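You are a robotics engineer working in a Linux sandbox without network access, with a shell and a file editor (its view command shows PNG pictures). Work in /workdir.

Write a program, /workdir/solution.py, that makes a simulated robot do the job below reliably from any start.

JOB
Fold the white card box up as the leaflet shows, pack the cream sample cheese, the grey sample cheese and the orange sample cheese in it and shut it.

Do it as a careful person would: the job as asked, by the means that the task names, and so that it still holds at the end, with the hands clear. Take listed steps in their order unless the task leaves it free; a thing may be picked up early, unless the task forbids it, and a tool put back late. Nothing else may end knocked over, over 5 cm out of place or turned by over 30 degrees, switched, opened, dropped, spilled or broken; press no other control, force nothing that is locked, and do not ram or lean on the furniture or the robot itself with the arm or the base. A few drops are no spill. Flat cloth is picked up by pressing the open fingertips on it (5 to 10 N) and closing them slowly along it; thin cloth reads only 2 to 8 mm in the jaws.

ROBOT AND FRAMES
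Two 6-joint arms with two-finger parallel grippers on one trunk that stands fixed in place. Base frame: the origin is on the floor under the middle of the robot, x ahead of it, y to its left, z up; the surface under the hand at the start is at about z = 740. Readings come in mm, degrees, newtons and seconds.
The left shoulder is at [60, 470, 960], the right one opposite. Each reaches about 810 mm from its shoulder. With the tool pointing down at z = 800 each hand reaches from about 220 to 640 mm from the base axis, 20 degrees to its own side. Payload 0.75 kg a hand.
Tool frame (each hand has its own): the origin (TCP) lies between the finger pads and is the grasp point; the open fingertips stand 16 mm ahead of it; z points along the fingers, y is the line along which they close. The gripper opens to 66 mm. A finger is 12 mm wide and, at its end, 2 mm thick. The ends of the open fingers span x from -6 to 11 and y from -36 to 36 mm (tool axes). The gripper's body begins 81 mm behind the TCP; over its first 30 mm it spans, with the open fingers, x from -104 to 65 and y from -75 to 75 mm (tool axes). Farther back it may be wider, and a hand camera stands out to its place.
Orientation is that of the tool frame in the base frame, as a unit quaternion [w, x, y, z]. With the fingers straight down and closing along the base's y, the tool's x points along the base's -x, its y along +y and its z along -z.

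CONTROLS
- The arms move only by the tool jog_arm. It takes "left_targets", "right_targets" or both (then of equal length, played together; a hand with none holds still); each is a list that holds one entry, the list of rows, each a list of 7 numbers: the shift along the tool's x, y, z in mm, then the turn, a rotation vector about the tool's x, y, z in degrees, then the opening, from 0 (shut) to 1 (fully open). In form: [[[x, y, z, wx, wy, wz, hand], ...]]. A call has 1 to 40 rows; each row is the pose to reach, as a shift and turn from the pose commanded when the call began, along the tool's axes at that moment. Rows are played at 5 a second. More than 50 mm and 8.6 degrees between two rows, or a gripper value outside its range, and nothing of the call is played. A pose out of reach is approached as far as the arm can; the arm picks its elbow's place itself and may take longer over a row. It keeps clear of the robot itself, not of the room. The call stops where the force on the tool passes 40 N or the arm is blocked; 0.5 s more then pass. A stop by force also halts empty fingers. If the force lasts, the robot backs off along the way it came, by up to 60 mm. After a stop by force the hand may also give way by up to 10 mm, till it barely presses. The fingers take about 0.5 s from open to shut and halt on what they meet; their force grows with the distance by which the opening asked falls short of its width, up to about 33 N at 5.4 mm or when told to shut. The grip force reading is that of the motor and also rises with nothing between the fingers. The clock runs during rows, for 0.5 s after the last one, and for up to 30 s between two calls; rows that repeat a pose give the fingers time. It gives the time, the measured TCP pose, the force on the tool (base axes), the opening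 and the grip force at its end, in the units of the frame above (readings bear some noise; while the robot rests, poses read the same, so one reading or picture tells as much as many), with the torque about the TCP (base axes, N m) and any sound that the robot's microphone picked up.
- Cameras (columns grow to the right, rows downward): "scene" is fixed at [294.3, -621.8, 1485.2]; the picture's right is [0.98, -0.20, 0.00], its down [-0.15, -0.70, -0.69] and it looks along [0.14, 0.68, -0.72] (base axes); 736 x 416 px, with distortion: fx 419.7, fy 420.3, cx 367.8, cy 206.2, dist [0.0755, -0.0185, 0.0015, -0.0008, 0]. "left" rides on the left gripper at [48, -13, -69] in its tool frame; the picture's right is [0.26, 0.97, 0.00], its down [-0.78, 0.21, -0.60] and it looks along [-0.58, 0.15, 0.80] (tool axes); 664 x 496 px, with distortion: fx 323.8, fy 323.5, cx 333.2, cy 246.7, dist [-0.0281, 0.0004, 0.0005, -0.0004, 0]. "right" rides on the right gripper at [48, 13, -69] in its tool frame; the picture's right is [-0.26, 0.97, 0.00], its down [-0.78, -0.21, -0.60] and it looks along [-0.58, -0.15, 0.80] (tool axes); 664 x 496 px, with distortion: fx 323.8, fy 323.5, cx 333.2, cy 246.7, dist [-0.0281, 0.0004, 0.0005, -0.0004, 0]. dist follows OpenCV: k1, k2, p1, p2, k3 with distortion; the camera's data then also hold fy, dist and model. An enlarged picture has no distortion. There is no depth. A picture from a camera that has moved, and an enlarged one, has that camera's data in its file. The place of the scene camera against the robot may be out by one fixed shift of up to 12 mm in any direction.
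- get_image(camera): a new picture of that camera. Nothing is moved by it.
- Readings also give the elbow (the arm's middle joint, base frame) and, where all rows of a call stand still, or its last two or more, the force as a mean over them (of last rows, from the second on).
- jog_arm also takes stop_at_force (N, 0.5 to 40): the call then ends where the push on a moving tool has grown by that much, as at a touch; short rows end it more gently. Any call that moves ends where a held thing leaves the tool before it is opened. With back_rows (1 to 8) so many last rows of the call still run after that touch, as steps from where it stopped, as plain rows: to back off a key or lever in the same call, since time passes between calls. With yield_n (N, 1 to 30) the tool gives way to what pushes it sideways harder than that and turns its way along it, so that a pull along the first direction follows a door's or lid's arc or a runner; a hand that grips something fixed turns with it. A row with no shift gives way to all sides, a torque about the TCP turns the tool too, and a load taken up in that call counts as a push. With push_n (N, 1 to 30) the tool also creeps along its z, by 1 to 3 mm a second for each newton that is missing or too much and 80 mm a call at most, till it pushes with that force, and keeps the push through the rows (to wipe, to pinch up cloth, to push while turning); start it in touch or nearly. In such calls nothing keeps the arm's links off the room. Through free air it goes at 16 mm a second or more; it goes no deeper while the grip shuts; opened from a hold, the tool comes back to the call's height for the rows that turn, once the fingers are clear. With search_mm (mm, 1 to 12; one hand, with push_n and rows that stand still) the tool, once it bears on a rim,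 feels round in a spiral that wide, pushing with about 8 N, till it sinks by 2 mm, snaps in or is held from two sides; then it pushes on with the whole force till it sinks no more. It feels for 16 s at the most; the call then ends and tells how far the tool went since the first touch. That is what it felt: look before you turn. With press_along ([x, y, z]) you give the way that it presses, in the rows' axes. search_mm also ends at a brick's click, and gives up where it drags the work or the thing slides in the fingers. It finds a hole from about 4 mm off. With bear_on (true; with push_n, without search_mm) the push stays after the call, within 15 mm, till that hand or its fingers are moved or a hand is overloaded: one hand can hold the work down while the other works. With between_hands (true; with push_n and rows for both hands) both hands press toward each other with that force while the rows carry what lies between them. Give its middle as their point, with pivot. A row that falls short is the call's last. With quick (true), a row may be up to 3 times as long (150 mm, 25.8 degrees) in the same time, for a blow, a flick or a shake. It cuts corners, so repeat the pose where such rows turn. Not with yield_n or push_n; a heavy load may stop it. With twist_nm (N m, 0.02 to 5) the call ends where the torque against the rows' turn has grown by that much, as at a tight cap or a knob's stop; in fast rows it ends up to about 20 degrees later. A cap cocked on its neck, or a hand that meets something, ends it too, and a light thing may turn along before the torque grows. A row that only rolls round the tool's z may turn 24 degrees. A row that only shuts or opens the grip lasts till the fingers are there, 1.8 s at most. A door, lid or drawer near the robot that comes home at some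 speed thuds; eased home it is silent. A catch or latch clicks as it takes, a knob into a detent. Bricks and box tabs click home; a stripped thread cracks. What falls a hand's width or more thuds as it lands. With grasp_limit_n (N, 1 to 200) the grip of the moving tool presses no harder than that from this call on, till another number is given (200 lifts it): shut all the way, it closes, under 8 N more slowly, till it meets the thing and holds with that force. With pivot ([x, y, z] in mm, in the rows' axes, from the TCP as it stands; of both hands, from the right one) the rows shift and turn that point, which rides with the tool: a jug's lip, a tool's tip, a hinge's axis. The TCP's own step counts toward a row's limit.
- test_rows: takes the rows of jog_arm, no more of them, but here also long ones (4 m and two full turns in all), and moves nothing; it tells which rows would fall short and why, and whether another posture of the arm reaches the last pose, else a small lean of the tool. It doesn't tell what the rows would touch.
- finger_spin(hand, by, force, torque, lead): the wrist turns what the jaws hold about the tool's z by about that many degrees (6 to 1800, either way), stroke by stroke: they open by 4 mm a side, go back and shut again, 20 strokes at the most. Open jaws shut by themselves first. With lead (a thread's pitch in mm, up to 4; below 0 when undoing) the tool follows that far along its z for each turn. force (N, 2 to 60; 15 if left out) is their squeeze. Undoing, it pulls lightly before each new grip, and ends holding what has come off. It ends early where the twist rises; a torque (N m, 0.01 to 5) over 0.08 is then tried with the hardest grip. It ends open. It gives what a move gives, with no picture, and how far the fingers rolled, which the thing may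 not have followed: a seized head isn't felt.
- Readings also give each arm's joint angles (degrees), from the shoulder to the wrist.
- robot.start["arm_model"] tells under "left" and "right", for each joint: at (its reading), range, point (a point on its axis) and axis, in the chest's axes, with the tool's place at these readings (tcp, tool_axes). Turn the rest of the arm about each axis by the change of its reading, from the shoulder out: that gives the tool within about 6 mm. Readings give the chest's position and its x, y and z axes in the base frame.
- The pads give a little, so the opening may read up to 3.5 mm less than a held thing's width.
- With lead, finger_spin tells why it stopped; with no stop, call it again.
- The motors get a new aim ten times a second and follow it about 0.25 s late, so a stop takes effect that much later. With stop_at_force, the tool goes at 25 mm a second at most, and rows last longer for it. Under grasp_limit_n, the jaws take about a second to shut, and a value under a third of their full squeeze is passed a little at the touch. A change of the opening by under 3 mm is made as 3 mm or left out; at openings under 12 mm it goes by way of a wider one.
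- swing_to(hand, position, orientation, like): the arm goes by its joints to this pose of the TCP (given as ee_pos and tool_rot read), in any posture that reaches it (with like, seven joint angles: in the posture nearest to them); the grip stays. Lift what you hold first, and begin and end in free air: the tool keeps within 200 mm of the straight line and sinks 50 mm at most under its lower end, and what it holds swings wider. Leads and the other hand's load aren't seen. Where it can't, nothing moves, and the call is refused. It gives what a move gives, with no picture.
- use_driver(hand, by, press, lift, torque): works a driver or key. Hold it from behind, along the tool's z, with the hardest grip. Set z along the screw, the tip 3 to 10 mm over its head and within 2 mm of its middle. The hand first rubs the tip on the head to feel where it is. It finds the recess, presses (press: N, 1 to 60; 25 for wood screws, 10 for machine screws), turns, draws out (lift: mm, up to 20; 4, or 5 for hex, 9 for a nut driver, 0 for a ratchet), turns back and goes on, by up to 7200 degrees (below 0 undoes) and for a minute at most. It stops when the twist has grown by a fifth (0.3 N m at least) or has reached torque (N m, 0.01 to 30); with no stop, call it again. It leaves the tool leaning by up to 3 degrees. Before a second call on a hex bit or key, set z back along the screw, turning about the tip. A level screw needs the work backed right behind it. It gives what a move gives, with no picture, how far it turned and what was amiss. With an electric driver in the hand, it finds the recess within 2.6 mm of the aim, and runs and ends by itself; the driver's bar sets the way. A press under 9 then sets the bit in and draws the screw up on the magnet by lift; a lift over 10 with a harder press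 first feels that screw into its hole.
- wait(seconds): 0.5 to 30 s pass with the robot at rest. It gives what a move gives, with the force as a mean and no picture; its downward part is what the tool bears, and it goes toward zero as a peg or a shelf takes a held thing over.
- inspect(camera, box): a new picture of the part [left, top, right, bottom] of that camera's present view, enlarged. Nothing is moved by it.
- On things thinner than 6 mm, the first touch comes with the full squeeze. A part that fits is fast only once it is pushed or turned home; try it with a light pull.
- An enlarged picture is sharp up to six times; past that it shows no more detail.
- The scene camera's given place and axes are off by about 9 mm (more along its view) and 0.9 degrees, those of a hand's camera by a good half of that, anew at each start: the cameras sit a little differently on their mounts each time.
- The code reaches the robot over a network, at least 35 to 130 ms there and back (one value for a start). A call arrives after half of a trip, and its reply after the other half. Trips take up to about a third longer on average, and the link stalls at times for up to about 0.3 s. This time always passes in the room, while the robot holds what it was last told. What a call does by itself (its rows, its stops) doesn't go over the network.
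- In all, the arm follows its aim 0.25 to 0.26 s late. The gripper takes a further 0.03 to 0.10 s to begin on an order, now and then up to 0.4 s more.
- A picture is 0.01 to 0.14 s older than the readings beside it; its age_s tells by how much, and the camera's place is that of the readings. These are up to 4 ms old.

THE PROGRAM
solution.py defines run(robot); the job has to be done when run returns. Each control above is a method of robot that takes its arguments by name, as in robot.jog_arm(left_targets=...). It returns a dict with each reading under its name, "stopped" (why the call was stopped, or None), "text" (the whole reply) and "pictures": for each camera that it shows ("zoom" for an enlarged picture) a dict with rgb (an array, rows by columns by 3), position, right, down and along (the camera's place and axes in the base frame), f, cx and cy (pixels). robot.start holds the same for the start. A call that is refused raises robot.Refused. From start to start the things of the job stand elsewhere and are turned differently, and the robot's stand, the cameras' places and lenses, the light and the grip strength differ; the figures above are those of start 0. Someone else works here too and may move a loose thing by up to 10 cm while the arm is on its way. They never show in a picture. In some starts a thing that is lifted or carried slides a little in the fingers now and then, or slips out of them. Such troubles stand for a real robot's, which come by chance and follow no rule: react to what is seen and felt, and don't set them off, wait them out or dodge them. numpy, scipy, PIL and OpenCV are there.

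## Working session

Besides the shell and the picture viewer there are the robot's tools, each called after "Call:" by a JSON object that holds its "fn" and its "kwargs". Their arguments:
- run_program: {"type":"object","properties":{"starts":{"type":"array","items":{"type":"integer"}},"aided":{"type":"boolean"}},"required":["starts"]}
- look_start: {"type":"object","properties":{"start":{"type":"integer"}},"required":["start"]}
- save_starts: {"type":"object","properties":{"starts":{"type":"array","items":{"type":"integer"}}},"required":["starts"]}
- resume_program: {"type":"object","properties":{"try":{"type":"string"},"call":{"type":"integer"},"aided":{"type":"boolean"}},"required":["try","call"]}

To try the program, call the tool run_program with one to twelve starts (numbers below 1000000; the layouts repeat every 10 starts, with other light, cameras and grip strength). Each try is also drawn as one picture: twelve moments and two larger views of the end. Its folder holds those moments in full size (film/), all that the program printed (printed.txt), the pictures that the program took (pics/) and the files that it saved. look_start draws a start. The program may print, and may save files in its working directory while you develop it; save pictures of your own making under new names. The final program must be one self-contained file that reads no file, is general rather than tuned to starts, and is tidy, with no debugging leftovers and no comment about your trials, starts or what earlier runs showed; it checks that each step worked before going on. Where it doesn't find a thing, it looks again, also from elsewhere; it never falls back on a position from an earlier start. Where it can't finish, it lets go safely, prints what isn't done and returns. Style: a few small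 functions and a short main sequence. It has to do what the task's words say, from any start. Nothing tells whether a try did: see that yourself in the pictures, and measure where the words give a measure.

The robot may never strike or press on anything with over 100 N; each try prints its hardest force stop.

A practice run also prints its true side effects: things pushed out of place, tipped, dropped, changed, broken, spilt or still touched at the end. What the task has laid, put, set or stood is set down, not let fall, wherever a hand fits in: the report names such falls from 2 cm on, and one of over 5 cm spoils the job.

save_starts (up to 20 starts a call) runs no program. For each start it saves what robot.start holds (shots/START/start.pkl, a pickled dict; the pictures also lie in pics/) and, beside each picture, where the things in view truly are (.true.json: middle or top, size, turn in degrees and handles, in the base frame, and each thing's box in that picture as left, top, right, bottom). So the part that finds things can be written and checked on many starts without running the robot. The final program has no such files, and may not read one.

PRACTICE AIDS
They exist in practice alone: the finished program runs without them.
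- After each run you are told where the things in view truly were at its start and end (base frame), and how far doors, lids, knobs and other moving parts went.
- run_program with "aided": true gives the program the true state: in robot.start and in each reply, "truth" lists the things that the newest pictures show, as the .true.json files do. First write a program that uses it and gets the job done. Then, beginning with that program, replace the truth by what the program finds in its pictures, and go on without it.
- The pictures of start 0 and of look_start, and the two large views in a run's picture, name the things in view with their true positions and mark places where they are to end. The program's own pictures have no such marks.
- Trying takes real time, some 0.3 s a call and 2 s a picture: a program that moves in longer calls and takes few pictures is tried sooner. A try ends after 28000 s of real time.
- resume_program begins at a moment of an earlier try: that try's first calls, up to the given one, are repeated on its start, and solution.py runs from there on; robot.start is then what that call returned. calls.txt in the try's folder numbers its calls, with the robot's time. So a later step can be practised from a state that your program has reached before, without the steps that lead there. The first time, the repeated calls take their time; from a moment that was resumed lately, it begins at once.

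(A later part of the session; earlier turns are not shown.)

```bash
cd /workdir; ls -la . src dev runs; wc -l src/*.py dev/*.py; cat mk.py
```

```text
.:
total 84
drwxr-xr-x  9 agent agent  4096 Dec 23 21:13 .
drwxr-xr-x 22 root  root   4096 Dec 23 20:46 ..
-rw-r--r--  1 agent agent   588 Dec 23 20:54 cam.py
drwxr-xr-x  2 agent agent  4096 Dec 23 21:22 dev
-rwxr-xr-x  1 agent agent   579 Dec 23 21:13 mk.py
drwxr-xr-x  2 agent agent  4096 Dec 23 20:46 pics
drwxr-xr-x 12 agent agent  4096 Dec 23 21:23 runs
drwxr-xr-x 22 agent agent  4096 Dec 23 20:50 shots
-rw-r--r--  1 agent agent 37910 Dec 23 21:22 solution.py
drwxr-xr-x  2 agent agent  4096 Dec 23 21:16 src
drwxr-xr-x  3 agent agent  4096 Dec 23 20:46 start0
drwxr-xr-x  2 agent agent  4096 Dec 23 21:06 v

dev:
total 88
drwxr-xr-x 2 agent agent 4096 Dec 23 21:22 .
drwxr-xr-x 9 agent agent 4096 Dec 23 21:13 ..
-rw-r--r-- 1 agent agent 1864 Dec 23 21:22 body.py
-rw-r--r-- 1 agent agent 2995 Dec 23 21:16 devlib.py
-rw-r--r-- 1 agent agent 1014 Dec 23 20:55 e1.py
-rw-r--r-- 1 agent agent 2014 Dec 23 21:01 e2.py
-rw-r--r-- 1 agent agent  268 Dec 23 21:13 e3.py
-rw-r--r-- 1 agent agent  997 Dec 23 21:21 e4.py
-rw-r--r-- 1 agent agent 3650 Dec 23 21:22 e5.py
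-rw-r--r-- 1 agent agent 1391 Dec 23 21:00 kin.py
-rw-r--r-- 1 agent agent 2763 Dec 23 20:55 lib0.py
-rw-r--r-- 1 agent agent  669 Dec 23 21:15 load.py
-rw-r--r-- 1 agent agent 2092 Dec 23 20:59 outline_fit.py
-rw-r--r-- 1 agent agent 1009 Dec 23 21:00 t1.py
-rw-r--r-- 1 agent agent  586 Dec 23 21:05 t2.py
-rw-r--r-- 1 agent agent 2955 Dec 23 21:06 t3.py
-rw-r--r-- 1 agent agent 2931 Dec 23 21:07 t4.py
-rw-r--r-- 1 agent agent 1778 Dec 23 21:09 t5.py
-rw-r--r-- 1 agent agent  626 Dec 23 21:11 t6.py
-rw-r--r-- 1 agent agent  654 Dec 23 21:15 t7.py
-rw-r--r-- 1 agent agent  521 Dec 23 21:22 t8.py
-rw-r--r-- 1 agent agent 3627 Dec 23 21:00 vis0.py

runs:
total 48
drwxr-xr-x 12 agent agent 4096 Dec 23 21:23 .
drwxr-xr-x  9 agent agent 4096 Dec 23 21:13 ..
drwxr-xr-x  4 agent agent 4096 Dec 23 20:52 002_start0
drwxr-xr-x  4 agent agent 4096 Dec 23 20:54 003_start0
drwxr-xr-x  4 agent agent 4096 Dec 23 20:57 004_start0
drwxr-xr-x  4 agent agent 4096 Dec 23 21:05 005_start0
drwxr-xr-x  4 agent agent 4096 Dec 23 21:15 006_start0
drwxr-xr-x  4 agent agent 4096 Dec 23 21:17 007_start0
drwxr-xr-x  4 agent agent 4096 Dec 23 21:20 008_start0
drwxr-xr-x  4 agent agent 4096 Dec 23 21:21 009_start0
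drwxr-xr-x  4 agent agent 4096 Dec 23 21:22 010_start0
drwxr-xr-x  4 agent agent 4096 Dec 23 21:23 011_start0

src:
total 44
drwxr-xr-x 2 agent agent 4096 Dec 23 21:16 .
drwxr-xr-x 9 agent agent 4096 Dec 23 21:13 ..
-rw-r--r-- 1 agent agent 2722 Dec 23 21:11 a_kin.py
-rw-r--r-- 1 agent agent 5293 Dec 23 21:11 b_box.py
-rw-r--r-- 1 agent agent 8311 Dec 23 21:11 c_vision.py
-rw-r--r-- 1 agent agent 8066 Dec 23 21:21 d_move.py
-rw-r--r-- 1 agent agent 2964 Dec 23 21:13 e_calib.py
   72 src/a_kin.py
  106 src/b_box.py
  165 src/c_vision.py
  161 src/d_move.py
   65 src/e_calib.py
   30 dev/body.py
   44 dev/devlib.py
   18 dev/e1.py
   32 dev/e2.py
    7 dev/e3.py
   17 dev/e4.py
   57 dev/e5.py
   27 dev/kin.py
   52 dev/lib0.py
    8 dev/load.py
   26 dev/outline_fit.py
   14 dev/t1.py
   10 dev/t2.py
   48 dev/t3.py
   40 dev/t4.py
   29 dev/t5.py
    9 dev/t6.py
   10 dev/t7.py
    7 dev/t8.py
   56 dev/vis0.py
 1110 total
#!/usr/bin/env python3
"""mk.py experiment.py [checkpoint.pkl]: build a practice solution.py"""
import sys,glob,pickle,base64,zlib
s=''.join(open(f).read() for f in sorted(glob.glob('/workdir/src/[a-y]_*.py')))+open('/workdir/dev/devlib.py').read()
if len(sys.argv)>2:
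    d=pickle.load(open(sys.argv[2],'rb')); d['scene0'].pop('rgb',None)
    s+='\nBLOB=%r\n'%base64.b64encode(zlib.compress(pickle.dumps(d))).decode(); print('resume at call',d['n'])
else: s+='\nBLOB=None\n'
s+=open(sys.argv[1]).read()
compile(s,'solution.py','exec'); open('/workdir/solution.py','w').write(s)
```

```bash
cd /workdir; cat src/a_kin.py src/b_box.py src/d_move.py
```

```text
"""Fold a pizza-style card box from its flat blank, pack three cheeses in it and shut it."""
import cv2
import numpy as np
from scipy.spatial.transform import Rotation

X, Y, Z = np.eye(3)
SIDES = ("left", "right")


class Failed(Exception):
    """A step could not be done."""


# ---------------------------------------------------------------- poses and arm kinematics

def unit(v):
    return np.asarray(v, float) / np.linalg.norm(v)


def turn(axis, degrees, about=(0, 0, 0)):
    """4 x 4 turn about an axis through a point."""
    m = np.eye(4)
    k = np.array([[0, -axis[2], axis[1]], [axis[2], 0, -axis[0]], [-axis[1], axis[0], 0]])
    a = np.radians(degrees)
    m[:3, :3] += np.sin(a) * k + (1 - np.cos(a)) * k @ k
    m[:3, 3] = about - m[:3, :3] @ about
    return m


def motion(shift, rotvec=(0, 0, 0)):
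    """4 x 4 pose from a shift (mm) and a rotation vector (degrees)."""
    m = np.eye(4)
    m[:3, :3] = Rotation.from_rotvec(np.radians(rotvec)).as_matrix()
    m[:3, 3] = shift
    return m


def shift_and_turn(m):
    return np.r_[m[:3, 3], np.degrees(Rotation.from_matrix(m[:3, :3]).as_rotvec())]


def apply(m, points):
    return np.asarray(points, float) @ m[:3, :3].T + m[:3, 3]


SHOULDER = {"left": np.array([60., 470, 960]), "right": np.array([60., -470, 960])}
JOINT_SIGN = {"left": np.array([-1, 1, 1, -1, 1, -1]), "right": np.ones(6)}
UPPER_ARM, FOREARM, HAND = np.array([60., 0, 300]), 300.0, 199.7


def forward(side, q):
    """Tool pose at six joint angles."""
    q = q * JOINT_SIGN[side]
    return (motion(SHOULDER[side]) @ turn(Z, q[0]) @ turn(Y, q[1]) @ motion(UPPER_ARM)
            @ turn(Y, q[2] - 90) @ motion(FOREARM * X) @ turn(X, q[3]) @ turn(Y, q[4]) @ turn(X, q[5])
            @ motion(HAND * X) @ turn(Y, 90))


def inverse(side, pose):
    """Joint angles for a tool pose (elbow up, wrist bent down); None if it is out of reach."""
    w = pose[:3, 3] - HAND * pose[:3, 2] - SHOULDER[side]
    flat, span, upper = np.hypot(w[0], w[1]), np.linalg.norm(w), np.linalg.norm(UPPER_ARM)
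    if span > upper + FOREARM - 3:
        return None
    rise = np.arctan2(w[2], flat) + np.arccos((upper ** 2 + span ** 2 - FOREARM ** 2) / (2 * upper * span))
    dip = np.degrees(np.arctan2(upper * np.sin(rise) - w[2], flat - upper * np.cos(rise)))
    heading = np.degrees(np.arctan2(w[1], w[0]))
    shoulder = np.degrees(np.arctan2(UPPER_ARM[2], UPPER_ARM[0]) - rise)
    wrist = (turn(Z, heading) @ turn(Y, dip)).T[:3, :3] @ (pose @ turn(Y, -90))[:3, :3]
    q = np.r_[heading, shoulder, dip - shoulder + 90, Rotation.from_matrix(wrist).as_euler("XYX", degrees=True)]
    return q * JOINT_SIGN[side] if q[1] < 67 and q[4] < 123 and max(abs(q[3]), abs(q[5])) < 171 else None


# ---------------------------------------------------------------- the box as hinged panels
# Box frame: origin in the middle of the floor panel, y toward the double front wall, z up.

def both_halves(half):
    return half + [(-x, y) for x, y in half[::-1]]


def panel_table():
    """name: (parent, point on the crease, axis that folds it inward, outline on the flat blank)."""
    table = {
        "floor": (None, None, None, both_halves([(76.5, 81.5), (76.5, -81.5)])),
        "front": ("floor", (0, 81.5, 0), X, both_halves([(78, 130.5), (78, 86.6), (76.5, 81.5)])),
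        "rim": ("front", (0, 130.5, 0), X, both_halves([(74, 137.5), (74, 130.5)])),
        "inner": ("rim", (0, 137.5, 0), X, both_halves([(24.6, 184.6), (26.4, 187.6), (57.5, 187.6), (60, 184.6),
                                                        (70.7, 184.6), (74.3, 137.5)])),
        "back": ("floor", (0, -81.5, 0), -X, both_halves([(77, -81.5), (77, -130.5)])),
        "lid": ("back", (0, -130.5, 0), -X, both_halves([(73.2, -130.5), (73.2, -283.5)])),
        "flap": ("lid", (0, -283.5, 0), -X, both_halves([(67.7, -283.5), (56.1, -325.2)])),
    }
    for s in (1, -1):
        for name, parent, crease, axis, outline in (
            ("side", "floor", (76.5, 0), -s * Y, [(76.5, 78.4), (126, 78.4), (126, -78.4), (76.5, -78.4)]),
            ("front ear", ("side", s), (0, 78.4), X,
             [(79.7, 78.4), (79.7, 138.5), (113.4, 138.5), (124, 118.4), (124, 78.4)]),
            ("back ear", ("side", s), (0, -78.4), -X,
             [(79.7, -78.4), (124, -78.4), (124, -114.4), (113.9, -134.7), (79.7, -134.7)]),
            ("wing", "lid", (71.7, 0), -s * Y, [(73.2, -136.9), (81, -138.4), (89.9, -144.2), (97.3, -153.3),
                                                (105.9, -166.8), (113.7, -182), (113.7, -261.4), (73.2, -277.4)]),
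        ):
            table[name, s] = (parent, (s * crease[0], crease[1], 0), axis, [(s * x, y) for x, y in outline[::s]])
    return table


PANELS = panel_table()
FOLDS = list(PANELS)[1:]
HALF_CARD = 1.5
SLOTS = [[(a, 77.3), (a, 73.1), (b, 73.1), (b, 77.3)] for a, b in ((23.9, 60.8), (-60.8, -23.9))]


def box_pose(state):
    x, y, z, tip_x, tip_y, yaw = state["box"]
    return motion((x, y, z)) @ turn(Z, yaw) @ turn(X, tip_x) @ turn(Y, tip_y)


def panel_poses(folds, root=np.eye(4)):
    """Where each panel's part of the flat blank has gone, at these fold angles."""
    poses = {"floor": root}
    for name, angle in zip(FOLDS, folds):
        parent, point, axis, _ = PANELS[name]
        poses[name] = poses[parent] @ turn(axis, angle, point)
    return poses


def outline_samples(step=4):
    """Points along all panel borders: place, outward normal, panel, and the panel across a crease (or -1)."""
    names, found = list(PANELS), []
    outlines = [(i, PANELS[name][3]) for i, name in enumerate(names)] + [(0, slot) for slot in SLOTS]
    for i, outline in outlines:
        for a, b in zip(np.array(outline), np.roll(outline, -1, 0)):
            length = np.linalg.norm(b - a)
            normal = np.array([a[1] - b[1], b[0] - a[0]]) / length
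            count = int(length / step) if length > 6 else 0
            for t in (np.arange(count) + 0.5) / max(count, 1):
                p = a + t * (b - a)
                across = [j for j, name in enumerate(names) if j != i and cv2.pointPolygonTest(
                    np.float32(PANELS[name][3]), tuple(p + 0.5 * normal), False) > 0]
                found.append((*p, 0, *normal, 0, i, across[0] if across else -1))
    found = np.array(found)
    return found[:, :3], found[:, 3:6], found[:, 6].astype(int), found[:, 7].astype(int)


EDGE_POINT, EDGE_NORMAL, EDGE_PANEL, EDGE_ACROSS = outline_samples()


def on_panels(state, points, panels):
    """Base-frame places of points given on the flat blank."""
    poses = np.array(list(panel_poses(state["folds"], box_pose(state)).values()))[panels]
    return np.einsum("nij,nj->ni", poses[:, :3, :3], points) + poses[:, :3, 3]


def visible_edges(state, eye):
    """Border points that stand out as seen from eye: flat places, outward normals and panels."""
    poses = panel_poses(state["folds"], box_pose(state))
    eyes = np.array([apply(np.linalg.inv(m), eye) for m in poses.values()])
    facing = np.sign(eyes[:, 2])
    points = EDGE_POINT + np.outer(facing[EDGE_PANEL], HALF_CARD * Z)
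    crease = EDGE_ACROSS >= 0
    points[crease] += EDGE_NORMAL[crease] * HALF_CARD * 0.7
    sight = unit_rows(eyes[EDGE_PANEL] - points)
    keep = (abs(sight[:, 2]) > 0.15) & (~crease | (facing[EDGE_PANEL] < 0) & (facing[EDGE_ACROSS] > 0))
    world = on_panels(state, points, EDGE_PANEL)
    for i, (name, m) in enumerate(poses.items()):
        local = apply(np.linalg.inv(m), world)
        behind = (local[:, 2] * facing[i] < 0) & (EDGE_PANEL != i) & (EDGE_ACROSS != i)
        hit = local + (eyes[i] - local) * (local[:, 2] / (local[:, 2] - eyes[i, 2]))[:, None]
        hull = cv2.convexHull(np.float32(PANELS[name][3]))[:, 0]
        for a, b in zip(hull, np.roll(hull, -1, 0)):
            behind &= (hit[:, :2] - a) @ unit([b[1] - a[1], a[0] - b[0]]) < 2
        keep &= ~behind
    return points[keep], EDGE_NORMAL[keep], EDGE_PANEL[keep]


def unit_rows(v):
    return v / (np.linalg.norm(v, axis=-1, keepdims=True) + 1e-9)


# ---------------------------------------------------------------- moving the hands

FULL_OPENING = 66.0
STICTION = np.array([0.25, 0.9, 0.55, 0.25, 0.27, 0.5])  # degrees by which each joint trails its aim


def tool_pose(point, pointing, closing, tip=(3, 0, 16)):
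    """Pose whose fingers point one way and close along another, with the tool's point tip at point."""
    z = unit(pointing)
    y = unit(closing - z * (z @ closing))
    pose = np.eye(4)
    pose[:3, :3] = np.column_stack([np.cross(y, z), y, z])
    pose[:3, 3] = point - pose[:3, :3] @ tip
    return pose


def between(a, b, t):
    step = shift_and_turn(np.linalg.inv(a) @ b) * t
    return a @ motion(step[:3], step[3:])


class Hand:
    """One arm: where it was last aimed, and which way its joints' friction is loaded."""

    def __init__(self, side):
        self.side = side
        self.command = self.q = None
        self.opening = FULL_OPENING
        self.lag = np.zeros(6)
        self.sag = np.array([0, 1.25, 0.35, 0, 0.2, 0])


class Rig:
    """The robot, with what it has learned about itself and the box."""

    def __init__(self, robot):
        self.robot, self.reading = robot, robot.start
        self.state = first_state()
        self.hands = {side: Hand(side) for side in SIDES}

    def joints(self, side):
        return np.delete(self.reading[side + "_joint angles"], 2)

    def read_pose(self, side):
        w, x, y, z = self.reading[side + "_tool_rot"]
        return motion(self.reading[side + "_ee_pos"], Rotation.from_quat([x, y, z, w]).as_rotvec(degrees=True))

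    def pose(self, side):
        """Where the tool truly is."""
        return arm_error(self.state, side, self.joints(side)) @ self.read_pose(side)

    def goal(self, side):
        """Where the tool is meant to be."""
        error = self.state[side + " arm"]
        return motion(error[6:]) @ forward(side, self.hands[side].q + error[:6])

    def solve(self, side, pose):
        """Joint readings at which the tool is truly at this pose, or None."""
        error = self.state[side + " arm"]
        q = inverse(side, motion(-error[6:]) @ pose)
        return None if q is None else q - error[:6]

    def swing(self, side, pose):
        """Go to a pose by the joints; after this the commanded pose is known exactly."""
        x, y, z, w = Rotation.from_matrix(pose[:3, :3]).as_quat()
        hand, q = self.hands[side], inverse(side, pose)
        self.reading = self.robot.swing_to(hand=side, position=pose[:3, 3].tolist(), orientation=[w, x, y, z],
                                           like=np.insert(q, 2, 0).tolist())
        hand.command, hand.q, hand.lag = pose, q, np.zeros(6)

    def plan(self, side, waypoints, speed):
        """Joint angles and opening for each row, in one list per waypoint (a pose, or a pose and an opening)."""
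        q, opening, pose, legs = self.hands[side].q, self.hands[side].opening, self.goal(side), []
        for waypoint in waypoints:
            end, end_opening = waypoint if isinstance(waypoint, tuple) else (waypoint, opening)
            end_q = self.solve(side, end)
            if end_q is None:
                raise Failed(f"the {side} hand cannot reach {end[:3, 3].round()}")
            step = shift_and_turn(np.linalg.inv(pose) @ end)
            count = int(1 + max(np.linalg.norm(step[:3]) * 5 / speed, np.linalg.norm(step[3:]) / 6.5,
                                abs(end_q - q).max() / 10))
            leg = []
            for t in np.arange(1, count + 1) / count:
                straight = self.solve(side, between(pose, end, t))
                leg.append(np.append(straight if straight is not None else [np.nan] * 6,
                                     opening + t * (end_opening - opening)))
            jumps = abs(np.diff([q] + [row[:6] for row in leg], axis=0))
            if not jumps.max() < 25:
                leg = np.linspace(np.append(q, opening), np.append(end_q, end_opening), 2 * count + 1)[1:]
            legs.append(list(leg))
            q, opening, pose = end_q, end_opening, end
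        return legs

    def move(self, speed=200, **paths):
        """Take one or both hands through their waypoints, in step with each other."""
        legs = {side: self.plan(side, path, speed) for side, path in paths.items()}
        tracks = {side: [np.append(self.hands[side].q, self.hands[side].opening)] for side in legs}
        for i in range(max(map(len, legs.values()))):
            count = max(len(leg[i]) for leg in legs.values() if i < len(leg))
            for side, track in tracks.items():
                leg = np.array([track[-1]] + (legs[side][i] if i < len(legs[side]) else [track[-1]]))
                at = np.arange(1, count + 1) / count * (len(leg) - 1)
                track += list(np.array([np.interp(at, range(len(leg)), column) for column in leg.T]).T)
        self.play({side: self.aims(side, track[1:]) for side, track in tracks.items()})

    def aims(self, side, track):
        """Commands that lead each joint by its friction, so that it follows the track."""
        hand, aims = self.hands[side], []
        for row in track:
            hand.lag = np.clip(hand.lag + (row[:6] - hand.q) * 2, -STICTION, STICTION)
            hand.q, hand.opening = row[:6], row[6]
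            aims.append((forward(side, hand.q + hand.lag - hand.sag), hand.opening / FULL_OPENING))
        return aims

    def play(self, aims):
        aims = self.in_short_rows(aims)
        for first in range(0, len(next(iter(aims.values()))), 40):
            rows = {}
            for side, poses in aims.items():
                back = np.linalg.inv(self.hands[side].command)
                rows[side + "_targets"] = [[[*shift_and_turn(back @ pose).tolist(), float(np.clip(opening, 0, 1))]
                                            for pose, opening in poses[first:first + 40]]]
                self.hands[side].command = poses[first:first + 40][-1][0]
            self.reading = self.robot.jog_arm(**rows)
            if self.reading["stopped"] or "out of reach" in self.reading["text"]:
                for side in aims:
                    hand = self.hands[side]
                    hand.command, hand.q, hand.lag = self.read_pose(side), self.joints(side), np.zeros(6)
                raise Failed(f"the arm was stopped: {self.reading['stopped'] or self.reading['text'][-250:]}")

    def in_short_rows(self, aims):
        """Split rows that are longer than a call allows."""
        short, last = {side: [] for side in aims}, {side: self.hands[side].command for side in aims}
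        for row in zip(*aims.values()):
            steps = [shift_and_turn(np.linalg.inv(last[side]) @ pose) for side, (pose, _) in zip(aims, row)]
            count = int(1 + max(max(np.linalg.norm(s[:3]) / 48, np.linalg.norm(s[3:]) / 8.3) for s in steps))
            for side, (pose, opening) in zip(aims, row):
                short[side] += [(between(last[side], pose, (i + 1) / count), opening) for i in range(count)]
                last[side] = pose
        return short

    def view(self, name, part=None):
        """A new picture of a camera, or an enlarged part of it."""
        if part is None:
            picture = self.robot.get_image(camera=name)["pictures"][name]
        else:
            picture = self.robot.inspect(camera=name, box=part)["pictures"]["zoom"]
        return View(name, picture, self.joints(name) if name in SIDES else None)

    def scene_view(self, middle, radius):
        """The scene camera's enlarged picture of what lies within radius mm of a point."""
        whole = View("scene", self.robot.start["pictures"]["scene"])
        ring = [middle + radius * np.array([np.cos(a), np.sin(a), 0]) for a in np.arange(0, 6.3, 0.5)]
        pixels, size = whole.project(self.state, np.array(ring)), whole.rgb.shape[1::-1]
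        low, high = np.clip(pixels.min(0), 0, np.subtract(size, 20)), np.clip(pixels.max(0), 20, size)
        return self.scene_part(low, high)

    def scene_part(self, low, high):
        return self.view("scene", [int(v) for v in (*low, *high)])
```

```bash
cd /workdir; cat src/c_vision.py src/e_calib.py
```

```text
# ---------------------------------------------------------------- cameras and model fitting
# A state holds the box pose, the fold angles and the errors of the robot's own figures:
# per arm six joint offsets and a shoulder shift, per camera a shift, a turn and a focal error.

TABLE_Z = 740.0


def first_state():
    state = {"box": np.array([420, 0, TABLE_Z + HALF_CARD, 0, 0, 0]), "folds": np.zeros(len(FOLDS))}
    state.update({side + " arm": np.zeros(9) for side in SIDES})
    state.update({name: np.zeros(7) for name in (*SIDES, "scene")})
    return state


def arm_error(state, side, q):
    """The motion that takes the tool from where it is read to where it is."""
    error = state[side + " arm"]
    return motion(error[6:]) @ forward(side, q + error[:6]) @ np.linalg.inv(forward(side, q))


class View:
    """One picture, with its camera and the edge images that the fits use."""

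    def __init__(self, name, picture, q=None):
        self.name, self.q, self.lens = name, q, picture
        self.pose = np.eye(4)
        self.pose[:3] = np.column_stack([picture[k] for k in ("right", "down", "along", "position")])
        self.rgb = picture["rgb"].astype(np.float32)
        self.white = np.log(self.rgb[..., 2] + 20)
        self.wood = np.log(self.rgb[..., 0] + 20) - self.white
        smooth = cv2.GaussianBlur(self.rgb, (0, 0), 1)
        dark = smooth.max(2) < 0.42 * np.percentile(smooth[..., 2], 95)
        dark = cv2.morphologyEx(dark.astype(np.uint8), cv2.MORPH_OPEN, np.ones((9, 9)))
        self.clear = np.zeros(dark.shape, np.float32)
        self.clear[4:-4, 4:-4] = 1 - cv2.dilate(dark, np.ones((9, 9)))[4:-4, 4:-4]

    def camera(self, state):
        pose = self.pose @ motion(state[self.name][:3], state[self.name][3:6])
        return pose if self.q is None else arm_error(state, self.name, self.q) @ pose

    def project(self, state, points):
        p = apply(np.linalg.inv(self.camera(state)), points)
        x, y = (np.clip(p[..., i] / np.maximum(p[..., 2], 1), -2, 2) for i in (0, 1))
        k1, k2, p1, p2, k3 = self.lens.get("dist", np.zeros(5))
        r = np.minimum(x * x + y * y, 3)
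        s = 1 + r * (k1 + r * (k2 + r * k3)) + state[self.name][6] / 100
        x, y = x * s + 2 * p1 * x * y + p2 * (r + 2 * x * x), y * s + p1 * (r + 2 * y * y) + 2 * p2 * x * y
        return np.stack([self.lens["cx"] + self.lens["f"] * x,
                         self.lens["cy"] + self.lens.get("fy", self.lens["f"]) * y], -1)

    def edges(self, state):
        """The model's visible border points, with their pixels and their outward normals in the picture."""
        points, normals, panels = visible_edges(state, self.camera(state)[:3, 3])
        at, out, along = (self.project(state, on_panels(state, p, panels))
                          for p in (points, points + normals, points + np.cross(Z, normals)))
        across = unit_rows((along - at) @ [[0, 1], [-1, 0]])
        return points, panels, at, across * np.sign(((out - at) * across).sum(1))[:, None]

    def drop(self, image, blur, pixels, normals):
        """How steeply an image falls along the normals at these pixels."""
        smooth = cv2.GaussianBlur(image, (0, 0), blur)
        slope = np.dstack([cv2.Sobel(smooth, -1, *d) * self.clear * blur / 8 for d in ((1, 0), (0, 1))])
        return -(sample(slope, pixels) * normals).sum(-1)

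    def match(self, state, reach):
        """For each border point the card edge within reach pixels: points, panels, pixels, normals, found."""
        points, panels, at, normals = self.edges(state)
        steps = np.arange(-reach, reach + 0.01, 0.25)
        pixels = at[:, None] + steps[:, None] * normals[:, None]
        drop = self.drop(self.white, max(0.8, reach / 8), pixels, normals[:, None])
        best = (np.minimum(drop, 0.1 + 0.1 * drop) * (1 - 0.5 * (steps / reach) ** 2)).argmax(1)
        index = np.arange(len(at))
        found = (drop[index, best] > 0.03) & (best > 0) & (best < len(steps) - 1)
        seen = sample(self.clear, at[:, None])[:, 0] > 0.9
        return [a[seen] for a in (points, panels, pixels[index, best] - 0.3 * normals, normals, found)]


def sample(image, pixels):
    return cv2.remap(image, np.float32(pixels), None, cv2.INTER_LINEAR)


def fit(state, views, spread, prior=None, reaches=(14, 9, 6, 4, 2.5, 2.5)):
    """Fit the entries of the state that have a spread to the card's edges; also gives their covariance."""
    prior = prior or state
    free = [(key, i, s) for key, sd in spread.items() for i, s in enumerate(sd) if s > 0]

    def moved(change):
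        new = {key: value.copy() for key, value in state.items()}
        for (key, i, _), d in zip(free, change):
            new[key][i] += d
        return new

    stiffness = np.diag([s ** -2.0 for _, _, s in free])
    for reach in reaches:
        blocks = []
        for view in views:
            *matches, found = view.match(state, reach)
            points, panels, pixels, normals = (a[found] for a in matches)
            world = on_panels(state, points, panels)

            def misfit(s, key=None):
                at = view.project(s, on_panels(s, points, panels) if key in ("box", "folds") else world)
                return ((at - pixels) * normals).sum(1)

            now = misfit(state)
            blocks.append(np.column_stack([now] + [
                (misfit(moved(d), key) - now) / 0.01 if key.split()[0] in ("box", "folds", view.name) else 0 * now
                for d, (key, _, _) in zip(np.eye(len(free)) * 0.01, free)]))
        misfits, slopes = np.vstack(blocks)[:, 0], np.vstack(blocks)[:, 1:]
        pull = stiffness @ [prior[key][i] - state[key][i] for key, i, _ in free]
        change = np.zeros(len(free))
        for _ in range(6):
            weight = 0.25 / (1 + ((misfits + slopes @ change) / (reach / 4)) ** 2)
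            information = slopes.T @ (slopes * weight[:, None]) + stiffness
            change = np.linalg.solve(information, pull - slopes.T @ (weight * misfits))
        state = moved(change)
    return state, np.linalg.inv(information)


def agreement(state, views, panels=None):
    """Share of the model's border points in clear view that lie on an edge, and how many those are."""
    hits = []
    for view in views:
        _, on, _, _, found = view.match(state, 2.5)
        hits += [f for f, i in zip(found, on) if panels is None or list(PANELS)[i] in panels]
    return (np.mean(hits) if hits else 0.0), int(np.sum(hits))


def outline_score(view, pixels, normals, blur):
    """How well each set of pixels follows a card edge against the wooden table."""
    white = view.drop(view.white, blur, pixels, normals)
    wood = view.drop(-view.wood, blur, pixels, normals)
    return np.clip(np.minimum(white, wood), 0, 0.06).sum(1)


def search_box(state, view, reach, swing):
    """Try places within reach mm and turns within swing degrees; gives the state that suits the picture best."""
    steps = np.arange(-reach, reach + 1, 6.0)
    shifts = np.array([(x, y, 0) for x in steps for y in steps])
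    best = (-1, None)
    for yaw in np.arange(-swing, swing + 1, 3):
        trial = dict(state, box=state["box"] + [0, 0, 0, 0, 0, yaw])
        points, panels, _, normals = (a[::5] for a in view.edges(trial))
        pixels = view.project(trial, on_panels(trial, points, panels) + shifts[:, None])
        score = outline_score(view, pixels, normals, max(1.5, view.lens["f"] / 330))
        if score.max() > best[0]:
            best = (score.max(), dict(trial, box=trial["box"] + np.r_[shifts[score.argmax()], 0, 0, 0]))
    return best[1]


def search_wrist(state, view):
    """Coarse turn of a wrist that brings the model onto the blank in its camera's picture."""
    steps = np.arange(-48, 49, 3.0)
    shifts = np.array([(x, y) for x in steps for y in steps])
    best = (-1, None)
    for roll in range(-6, 7, 2):
        trial = dict(state, **{view.name: state[view.name] + [0, 0, 0, 0, 0, roll, 0]})
        _, _, at, normals = view.edges(trial)
        score = outline_score(view, at[::2] + shifts[:, None], normals[::2], 3)
        if score.max() > best[0]:
            x, y = np.degrees(shifts[score.argmax()] / view.lens["f"]) * 0.85
            best = (score.max(), dict(state, **{view.name: trial[view.name] + [0, 0, 0, y, -x, 0, 0]}))
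    return best[1]


# ---------------------------------------------------------------- finding the box, calibrating on it

OUTWARD = {"left": 1, "right": -1}
BOX_LOOSE = [30, 30, 0, 0, 0, 10]
ARM_SPREAD = [1.5, 1.5, 1.5, 2.5, 2, 2.5, 1.5, 1.5, 1.5]
CAMERA_SPREAD = [6, 6, 6, 0.6, 0.6, 0.6, 0.4]


def leaning(side, point, lean=0.0, sway=0.0, roll=0.0):
    """Fingertips at point, leaning away from the shoulder, swayed sideways and rolled about the fingers."""
    away = np.subtract(point, SHOULDER[side])
    m = turn(Z, np.degrees(np.arctan2(away[1], away[0]))) @ turn(Y, -lean) @ turn(X, sway) @ turn(Z, -roll)
    return tool_pose(np.asarray(point, float), -m[:3, 2], m[:3, 1])


def rest_pose(side):
    return leaning(side, (300, OUTWARD[side] * 480, 990))


def survey_poses(rig, side):
    """Varied postures from which the wrist camera sees the blank."""
    s, poses = OUTWARD[side], []
    for x, y, height, lean, sway, roll in ((-60, 60, 170, 15, 0, 0), (-40, 60, 100, 10, 20, 60),
                                           (-80, 40, 130, 35, -20, 70), (-20, 80, 90, 5, -20, 0),
                                           (-60, 40, 110, 35, 15, -40), (0, 90, 150, 10, -10, -70),
                                           (-90, 60, 90, 0, 20, -50)):
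        point = np.array([rig.state["box"][0] + x, rig.state["box"][1] - 50 + s * (y + 30), TABLE_Z + height])
        for _ in range(30):
            pose = leaning(side, point, lean, s * sway, -s * roll)
            if inverse(side, motion(15 * unit(point - SHOULDER[side])) @ pose) is not None:
                poses.append(pose)
                break
            point = point + 10 * unit((SHOULDER[side] - point) * [1, 1, 0])
    return poses


def calibrate(rig):
    for side in SIDES:
        rig.swing(side, rest_pose(side))
    scene = rig.view("scene")
    state = search_box(rig.state, scene, 180, 36)
    state, _ = fit(state, [scene], {"box": BOX_LOOSE, "scene": CAMERA_SPREAD}, reaches=(6, 4, 2.5, 2.5))
    rig.state, prior = state, dict(first_state(), box=state["box"])
    views = [rig.scene_view(apply(box_pose(state), (0, -70, 0)), 260)]
    spread = {"box": BOX_LOOSE, "scene": CAMERA_SPREAD}
    for side in SIDES:
        spread.update({side: CAMERA_SPREAD, side + " arm": ARM_SPREAD})
        for i, pose in enumerate(survey_poses(rig, side)):
            rig.move(**{side: [pose]})
            view = rig.view(side)
            if i == 0:
                alone = search_wrist(rig.state, view)
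                alone, _ = fit(alone, [view], {side: [30, 30, 30, 5, 5, 5]})
                rig.state = adopt(rig.state, alone, view)
            views.append(view)
            rig.state, _ = fit(rig.state, views, spread, prior, reaches=(14, 7, 4, 2.5))
            print(side, agreement(rig.state, [view]), rig.joints(side) - rig.hands[side].q)
        rig.move(**{side: [rest_pose(side)]})
    return views


def adopt(state, alone, view):
    return dict(state, **{view.name: alone[view.name]})
```

```bash
cd /workdir; cat dev/devlib.py dev/body.py dev/load.py dev/e4.py
```

```text
import pickle, base64, zlib, time
np.set_printoptions(precision=2, suppress=True, linewidth=200)
TN={'right side':('side',-1),'left side':('side',1),'right front ear':('front ear',-1),'left front ear':('front ear',1),'right back ear':('back ear',-1),'left back ear':('back ear',1),'right lid wing':('wing',-1),'left lid wing':('wing',1),'front wall':'front','wall top':'rim','inner wall':'inner','back wall':'back','lid':'lid','lid flap':'flap'}
def short(n): return n if isinstance(n,str) else ''.join(w[0] for w in n[0].split())+'-+'[n[1]>0]
def truth(rig):
    T=rig.reading.get('truth') or []
    ang={TN[t['name'][15:]]:t['now'] for t in T if 'now' in t}
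    b=[t for t in T if t['name']=='white card box']
    return (None if not b else np.array([*b[0]['centre'],b[0]['tilt'],0,b[0]['yaw']%360-180])),ang
def tell(rig,tag=''):
    b,ang=truth(rig)
    s=f"[{rig.robot.n}] {tag} t={rig.reading['t']:.0f} box {None if b is None else b[[0,1,2,3,5]].astype(int)} "+' '.join(f'{short(k)}={v:.0f}' for k,v in ang.items() if abs(v)>.6)
    for h in SIDES:
        e=(rig.pose(h)[:3,3]-rig.goal(h)[:3,3])
        if rig.pose(h)[2,3]<950: s+=f" |{h[0]} e{e.round(0).astype(int)} F{np.round(rig.reading[h+'_ft_force']).astype(int)} w{rig.reading[h+'_gripper_width']:.0f}"
    snd=[l for l in rig.reading['text'].split('\n') if not l.startswith(('t:','left_','right_','chest','left joints','right joints'))]
    print(s,*snd)
class Count:
    def __init__(s,r,n=0): s._r=r; s.n=n; s.start=r.start; s.Refused=r.Refused
    def __getattr__(s,k):
        f=getattr(s._r,k)
        def g(**kw): s.n+=1; return f(**kw)
        return g
def checkpoint(rig,name):
    d={k:v for k,v in rig.__dict__.items() if k not in('robot','reading','hands')}
    d['hands']={h:rig.hands[h].__dict__ for h in SIDES}; d['n']=rig.robot.n
    d['reading']={k:v for k,v in rig.reading.items() if k!='pictures'}; d['scene0']=rig.robot.start['pictures']['scene']
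    pickle.dump(d,open(f'ck_{name}.pkl','wb')); print('checkpoint',name,'call',rig.robot.n)
def restore(robot,blob):
    d=pickle.loads(zlib.decompress(base64.b64decode(blob))); rig=Rig(Count(robot,d.pop('n')))
    for h,v in d.pop('hands').items(): rig.hands[h].__dict__.update(v)
    sc=d.pop('scene0'); sc['rgb']=np.zeros((416,736,3),np.uint8)
    rig.robot.start=dict(robot.start,pictures={'scene':sc}); rig.__dict__.update(d); return rig
def keep(view,name):
    pickle.dump((view.name,view.lens,view.q),open(f'view_{name}.pkl','wb'))
def B(rig,u,v,h): return apply(box_pose(rig.state),(u,v,h))
def Bd(rig,d): return box_pose(rig.state)[:3,:3]@np.array(d,float)
def snap(rig,r=170,mid=(0,0,20)): return rig.scene_view(B(rig,*mid),r)
def relocate(rig,search=False):
    v=rig.scene_view(B(rig,0,-70,0),260); b,ang=truth(rig)
    for k,a in ang.items(): rig.state['folds'][FOLDS.index(k)]=a
    if search: rig.state=search_box(rig.state,v,40,12)
    rig.state,_=fit(rig.state,[v],{'box':BOX_LOOSE}); print('located',rig.state['box'],agreement(rig.state,[v]))

from scipy.spatial import cKDTree
def _box(lo,hi,st=7):
    g=np.stack(np.meshgrid(*[np.linspace(a,b,max(2,int((b-a)/st)+2)) for a,b in zip(lo,hi)]),-1).reshape(-1,3)
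    return g[((g==lo)|(g==hi)).any(1)]
_BODY=np.vstack([_box((-20,-75,-100),(20,75,-68)),_box((-38,-22,-130),(20,22,-80)),_box((-62,-10,-125),(-38,10,-105)),
  apply(motion((-88,0,-110),(0,27,0)),_box((-23,-25,-14),(23,25,14))),_box((20,-22,-92),(60,22,-68)),_box((-30,-28,-225),(25,28,-130),10)])
def finger_pts(opening,s):
    P=[]
    for d in list(np.arange(0,20,1.5))+list(np.arange(20,75,3)):
        yi=opening/2+.3+d*.085; yo=opening/2+2+min(d,50)*.40+max(0,min(d,70)-50)*.2; hw=5.3+min(d,62)*.38; c=3-3*d/70
        ring=_box((c-hw,yi,0),(c+hw,yo,0),3)[:,:2]; ring=np.unique(ring,axis=0)
        ring=ring[(abs(abs(ring[:,0]-c)-hw)<1e-6)|(abs(ring[:,1]-yi)<1e-6)|(abs(ring[:,1]-yo)<1e-6)]
        P+=[(x,s*y,16-d) for x,y in ring]
    return np.vstack([np.array(P),_box((-20,opening/2+6,-70),(20,opening/2+26,-56))*[1,s,1]])
_FC={}
def fingers(opening):
    k=round(opening)
    if k not in _FC: _FC[k]=[finger_pts(k,s) for s in (1,-1)]
    return _FC[k]
def arm_pts(side,q):
    q=q*JOINT_SIGN[side]; e=motion(SHOULDER[side])@turn(Z,q[0])@turn(Y,q[1])@motion(UPPER_ARM)@turn(Y,q[2]-90)
    return np.vstack([apply(e,_FA),apply(e@turn(X,q[3]),_FB)])
_FA=_box((-25,-40,-25),(200,40,25),15); _FB=_box((200,-35,-22),(320,35,22),12)
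def hand_parts(side,pose,opening):
    q=inverse(side,pose); f=fingers(opening)
    return {'f+':apply(pose,f[0]),'f-':apply(pose,f[1]),'body':apply(pose,_BODY),'arm':arm_pts(side,q) if q is not None else apply(pose,_BODY[:1])}
def gap(A,B_): return cKDTree(np.vstack(list(A.values()))).query(np.vstack(list(B_.values())))[0].min()
def stand_gap(A):
    P=np.vstack(list(A.values())); return np.hypot(np.maximum(P[:,0]-185,0),np.maximum(P[:,2]-815,0)).min()
import glob,pickle,json,sys,os
exec(''.join(open(f).read() for f in sorted(glob.glob('/workdir/src/[a-y]_*.py')))+open('/workdir/dev/devlib.py').read())
def grid(ims,cols,path='/workdir/v/a.png',size=None):
    if size: ims=[cv2.resize(i,size,interpolation=cv2.INTER_AREA) for i in ims]
    h=max(i.shape[0] for i in ims); w=max(i.shape[1] for i in ims)
    ims=[cv2.copyMakeBorder(i,0,h-i.shape[0],0,w-i.shape[1],0) for i in ims]; ims+=[0*ims[0]]*(-len(ims)%cols)
    cv2.imwrite(path,np.vstack([np.hstack(ims[i:i+cols]) for i in range(0,len(ims),cols)]))
def lastrun(): return sorted(glob.glob('/workdir/runs/*'),key=lambda s:int(s.split('/')[-1].split('_')[0]))[-1]
def run(robot):
    rig=restore(robot,BLOB)
    def hold(h,u,v,z,lean): 
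        p=B(rig,u,v,z); return leaning(h,p,lean)
    rig.move(right=[hold('right',0,-100,15,30)]); rig.move(speed=40,right=[hold('right',0,-100,-3,30)]); tell(rig,'hold')
    def push(a,r=38):
        a=np.radians(a); p=B(rig,-76.5-r*np.cos(a)-1.5*np.sin(a),40,r*np.sin(a)-1.5*np.cos(a))
        return tool_pose(p,Bd(rig,(.45,-.2,-.9)),Bd(rig,(1,0,.5)),tip=(3,-33.3,16))
    rig.move(left=[motion((-20,0,100))@push(0),motion((-20,0,-6))@push(0)]); tell(rig,'before')
    rig.move(speed=40,left=[motion((-6,0,-3))@push(0)]); tell(rig,'under'); snap(rig)
    for top in (30,60,90,120):
        rig.move(speed=60,left=[push(a) for a in range(max(10,top-60),top+1,10)]); tell(rig,f'fold {top}')
        if top==90: snap(rig)
        rig.move(speed=80,left=[push(a) for a in range(top,max(10,top-60)-1,-10)]); tell(rig,'back')
    for i in range(3):
        rig.reading=rig.robot.wait(seconds=4); tell(rig,'wait')
    snap(rig)
```

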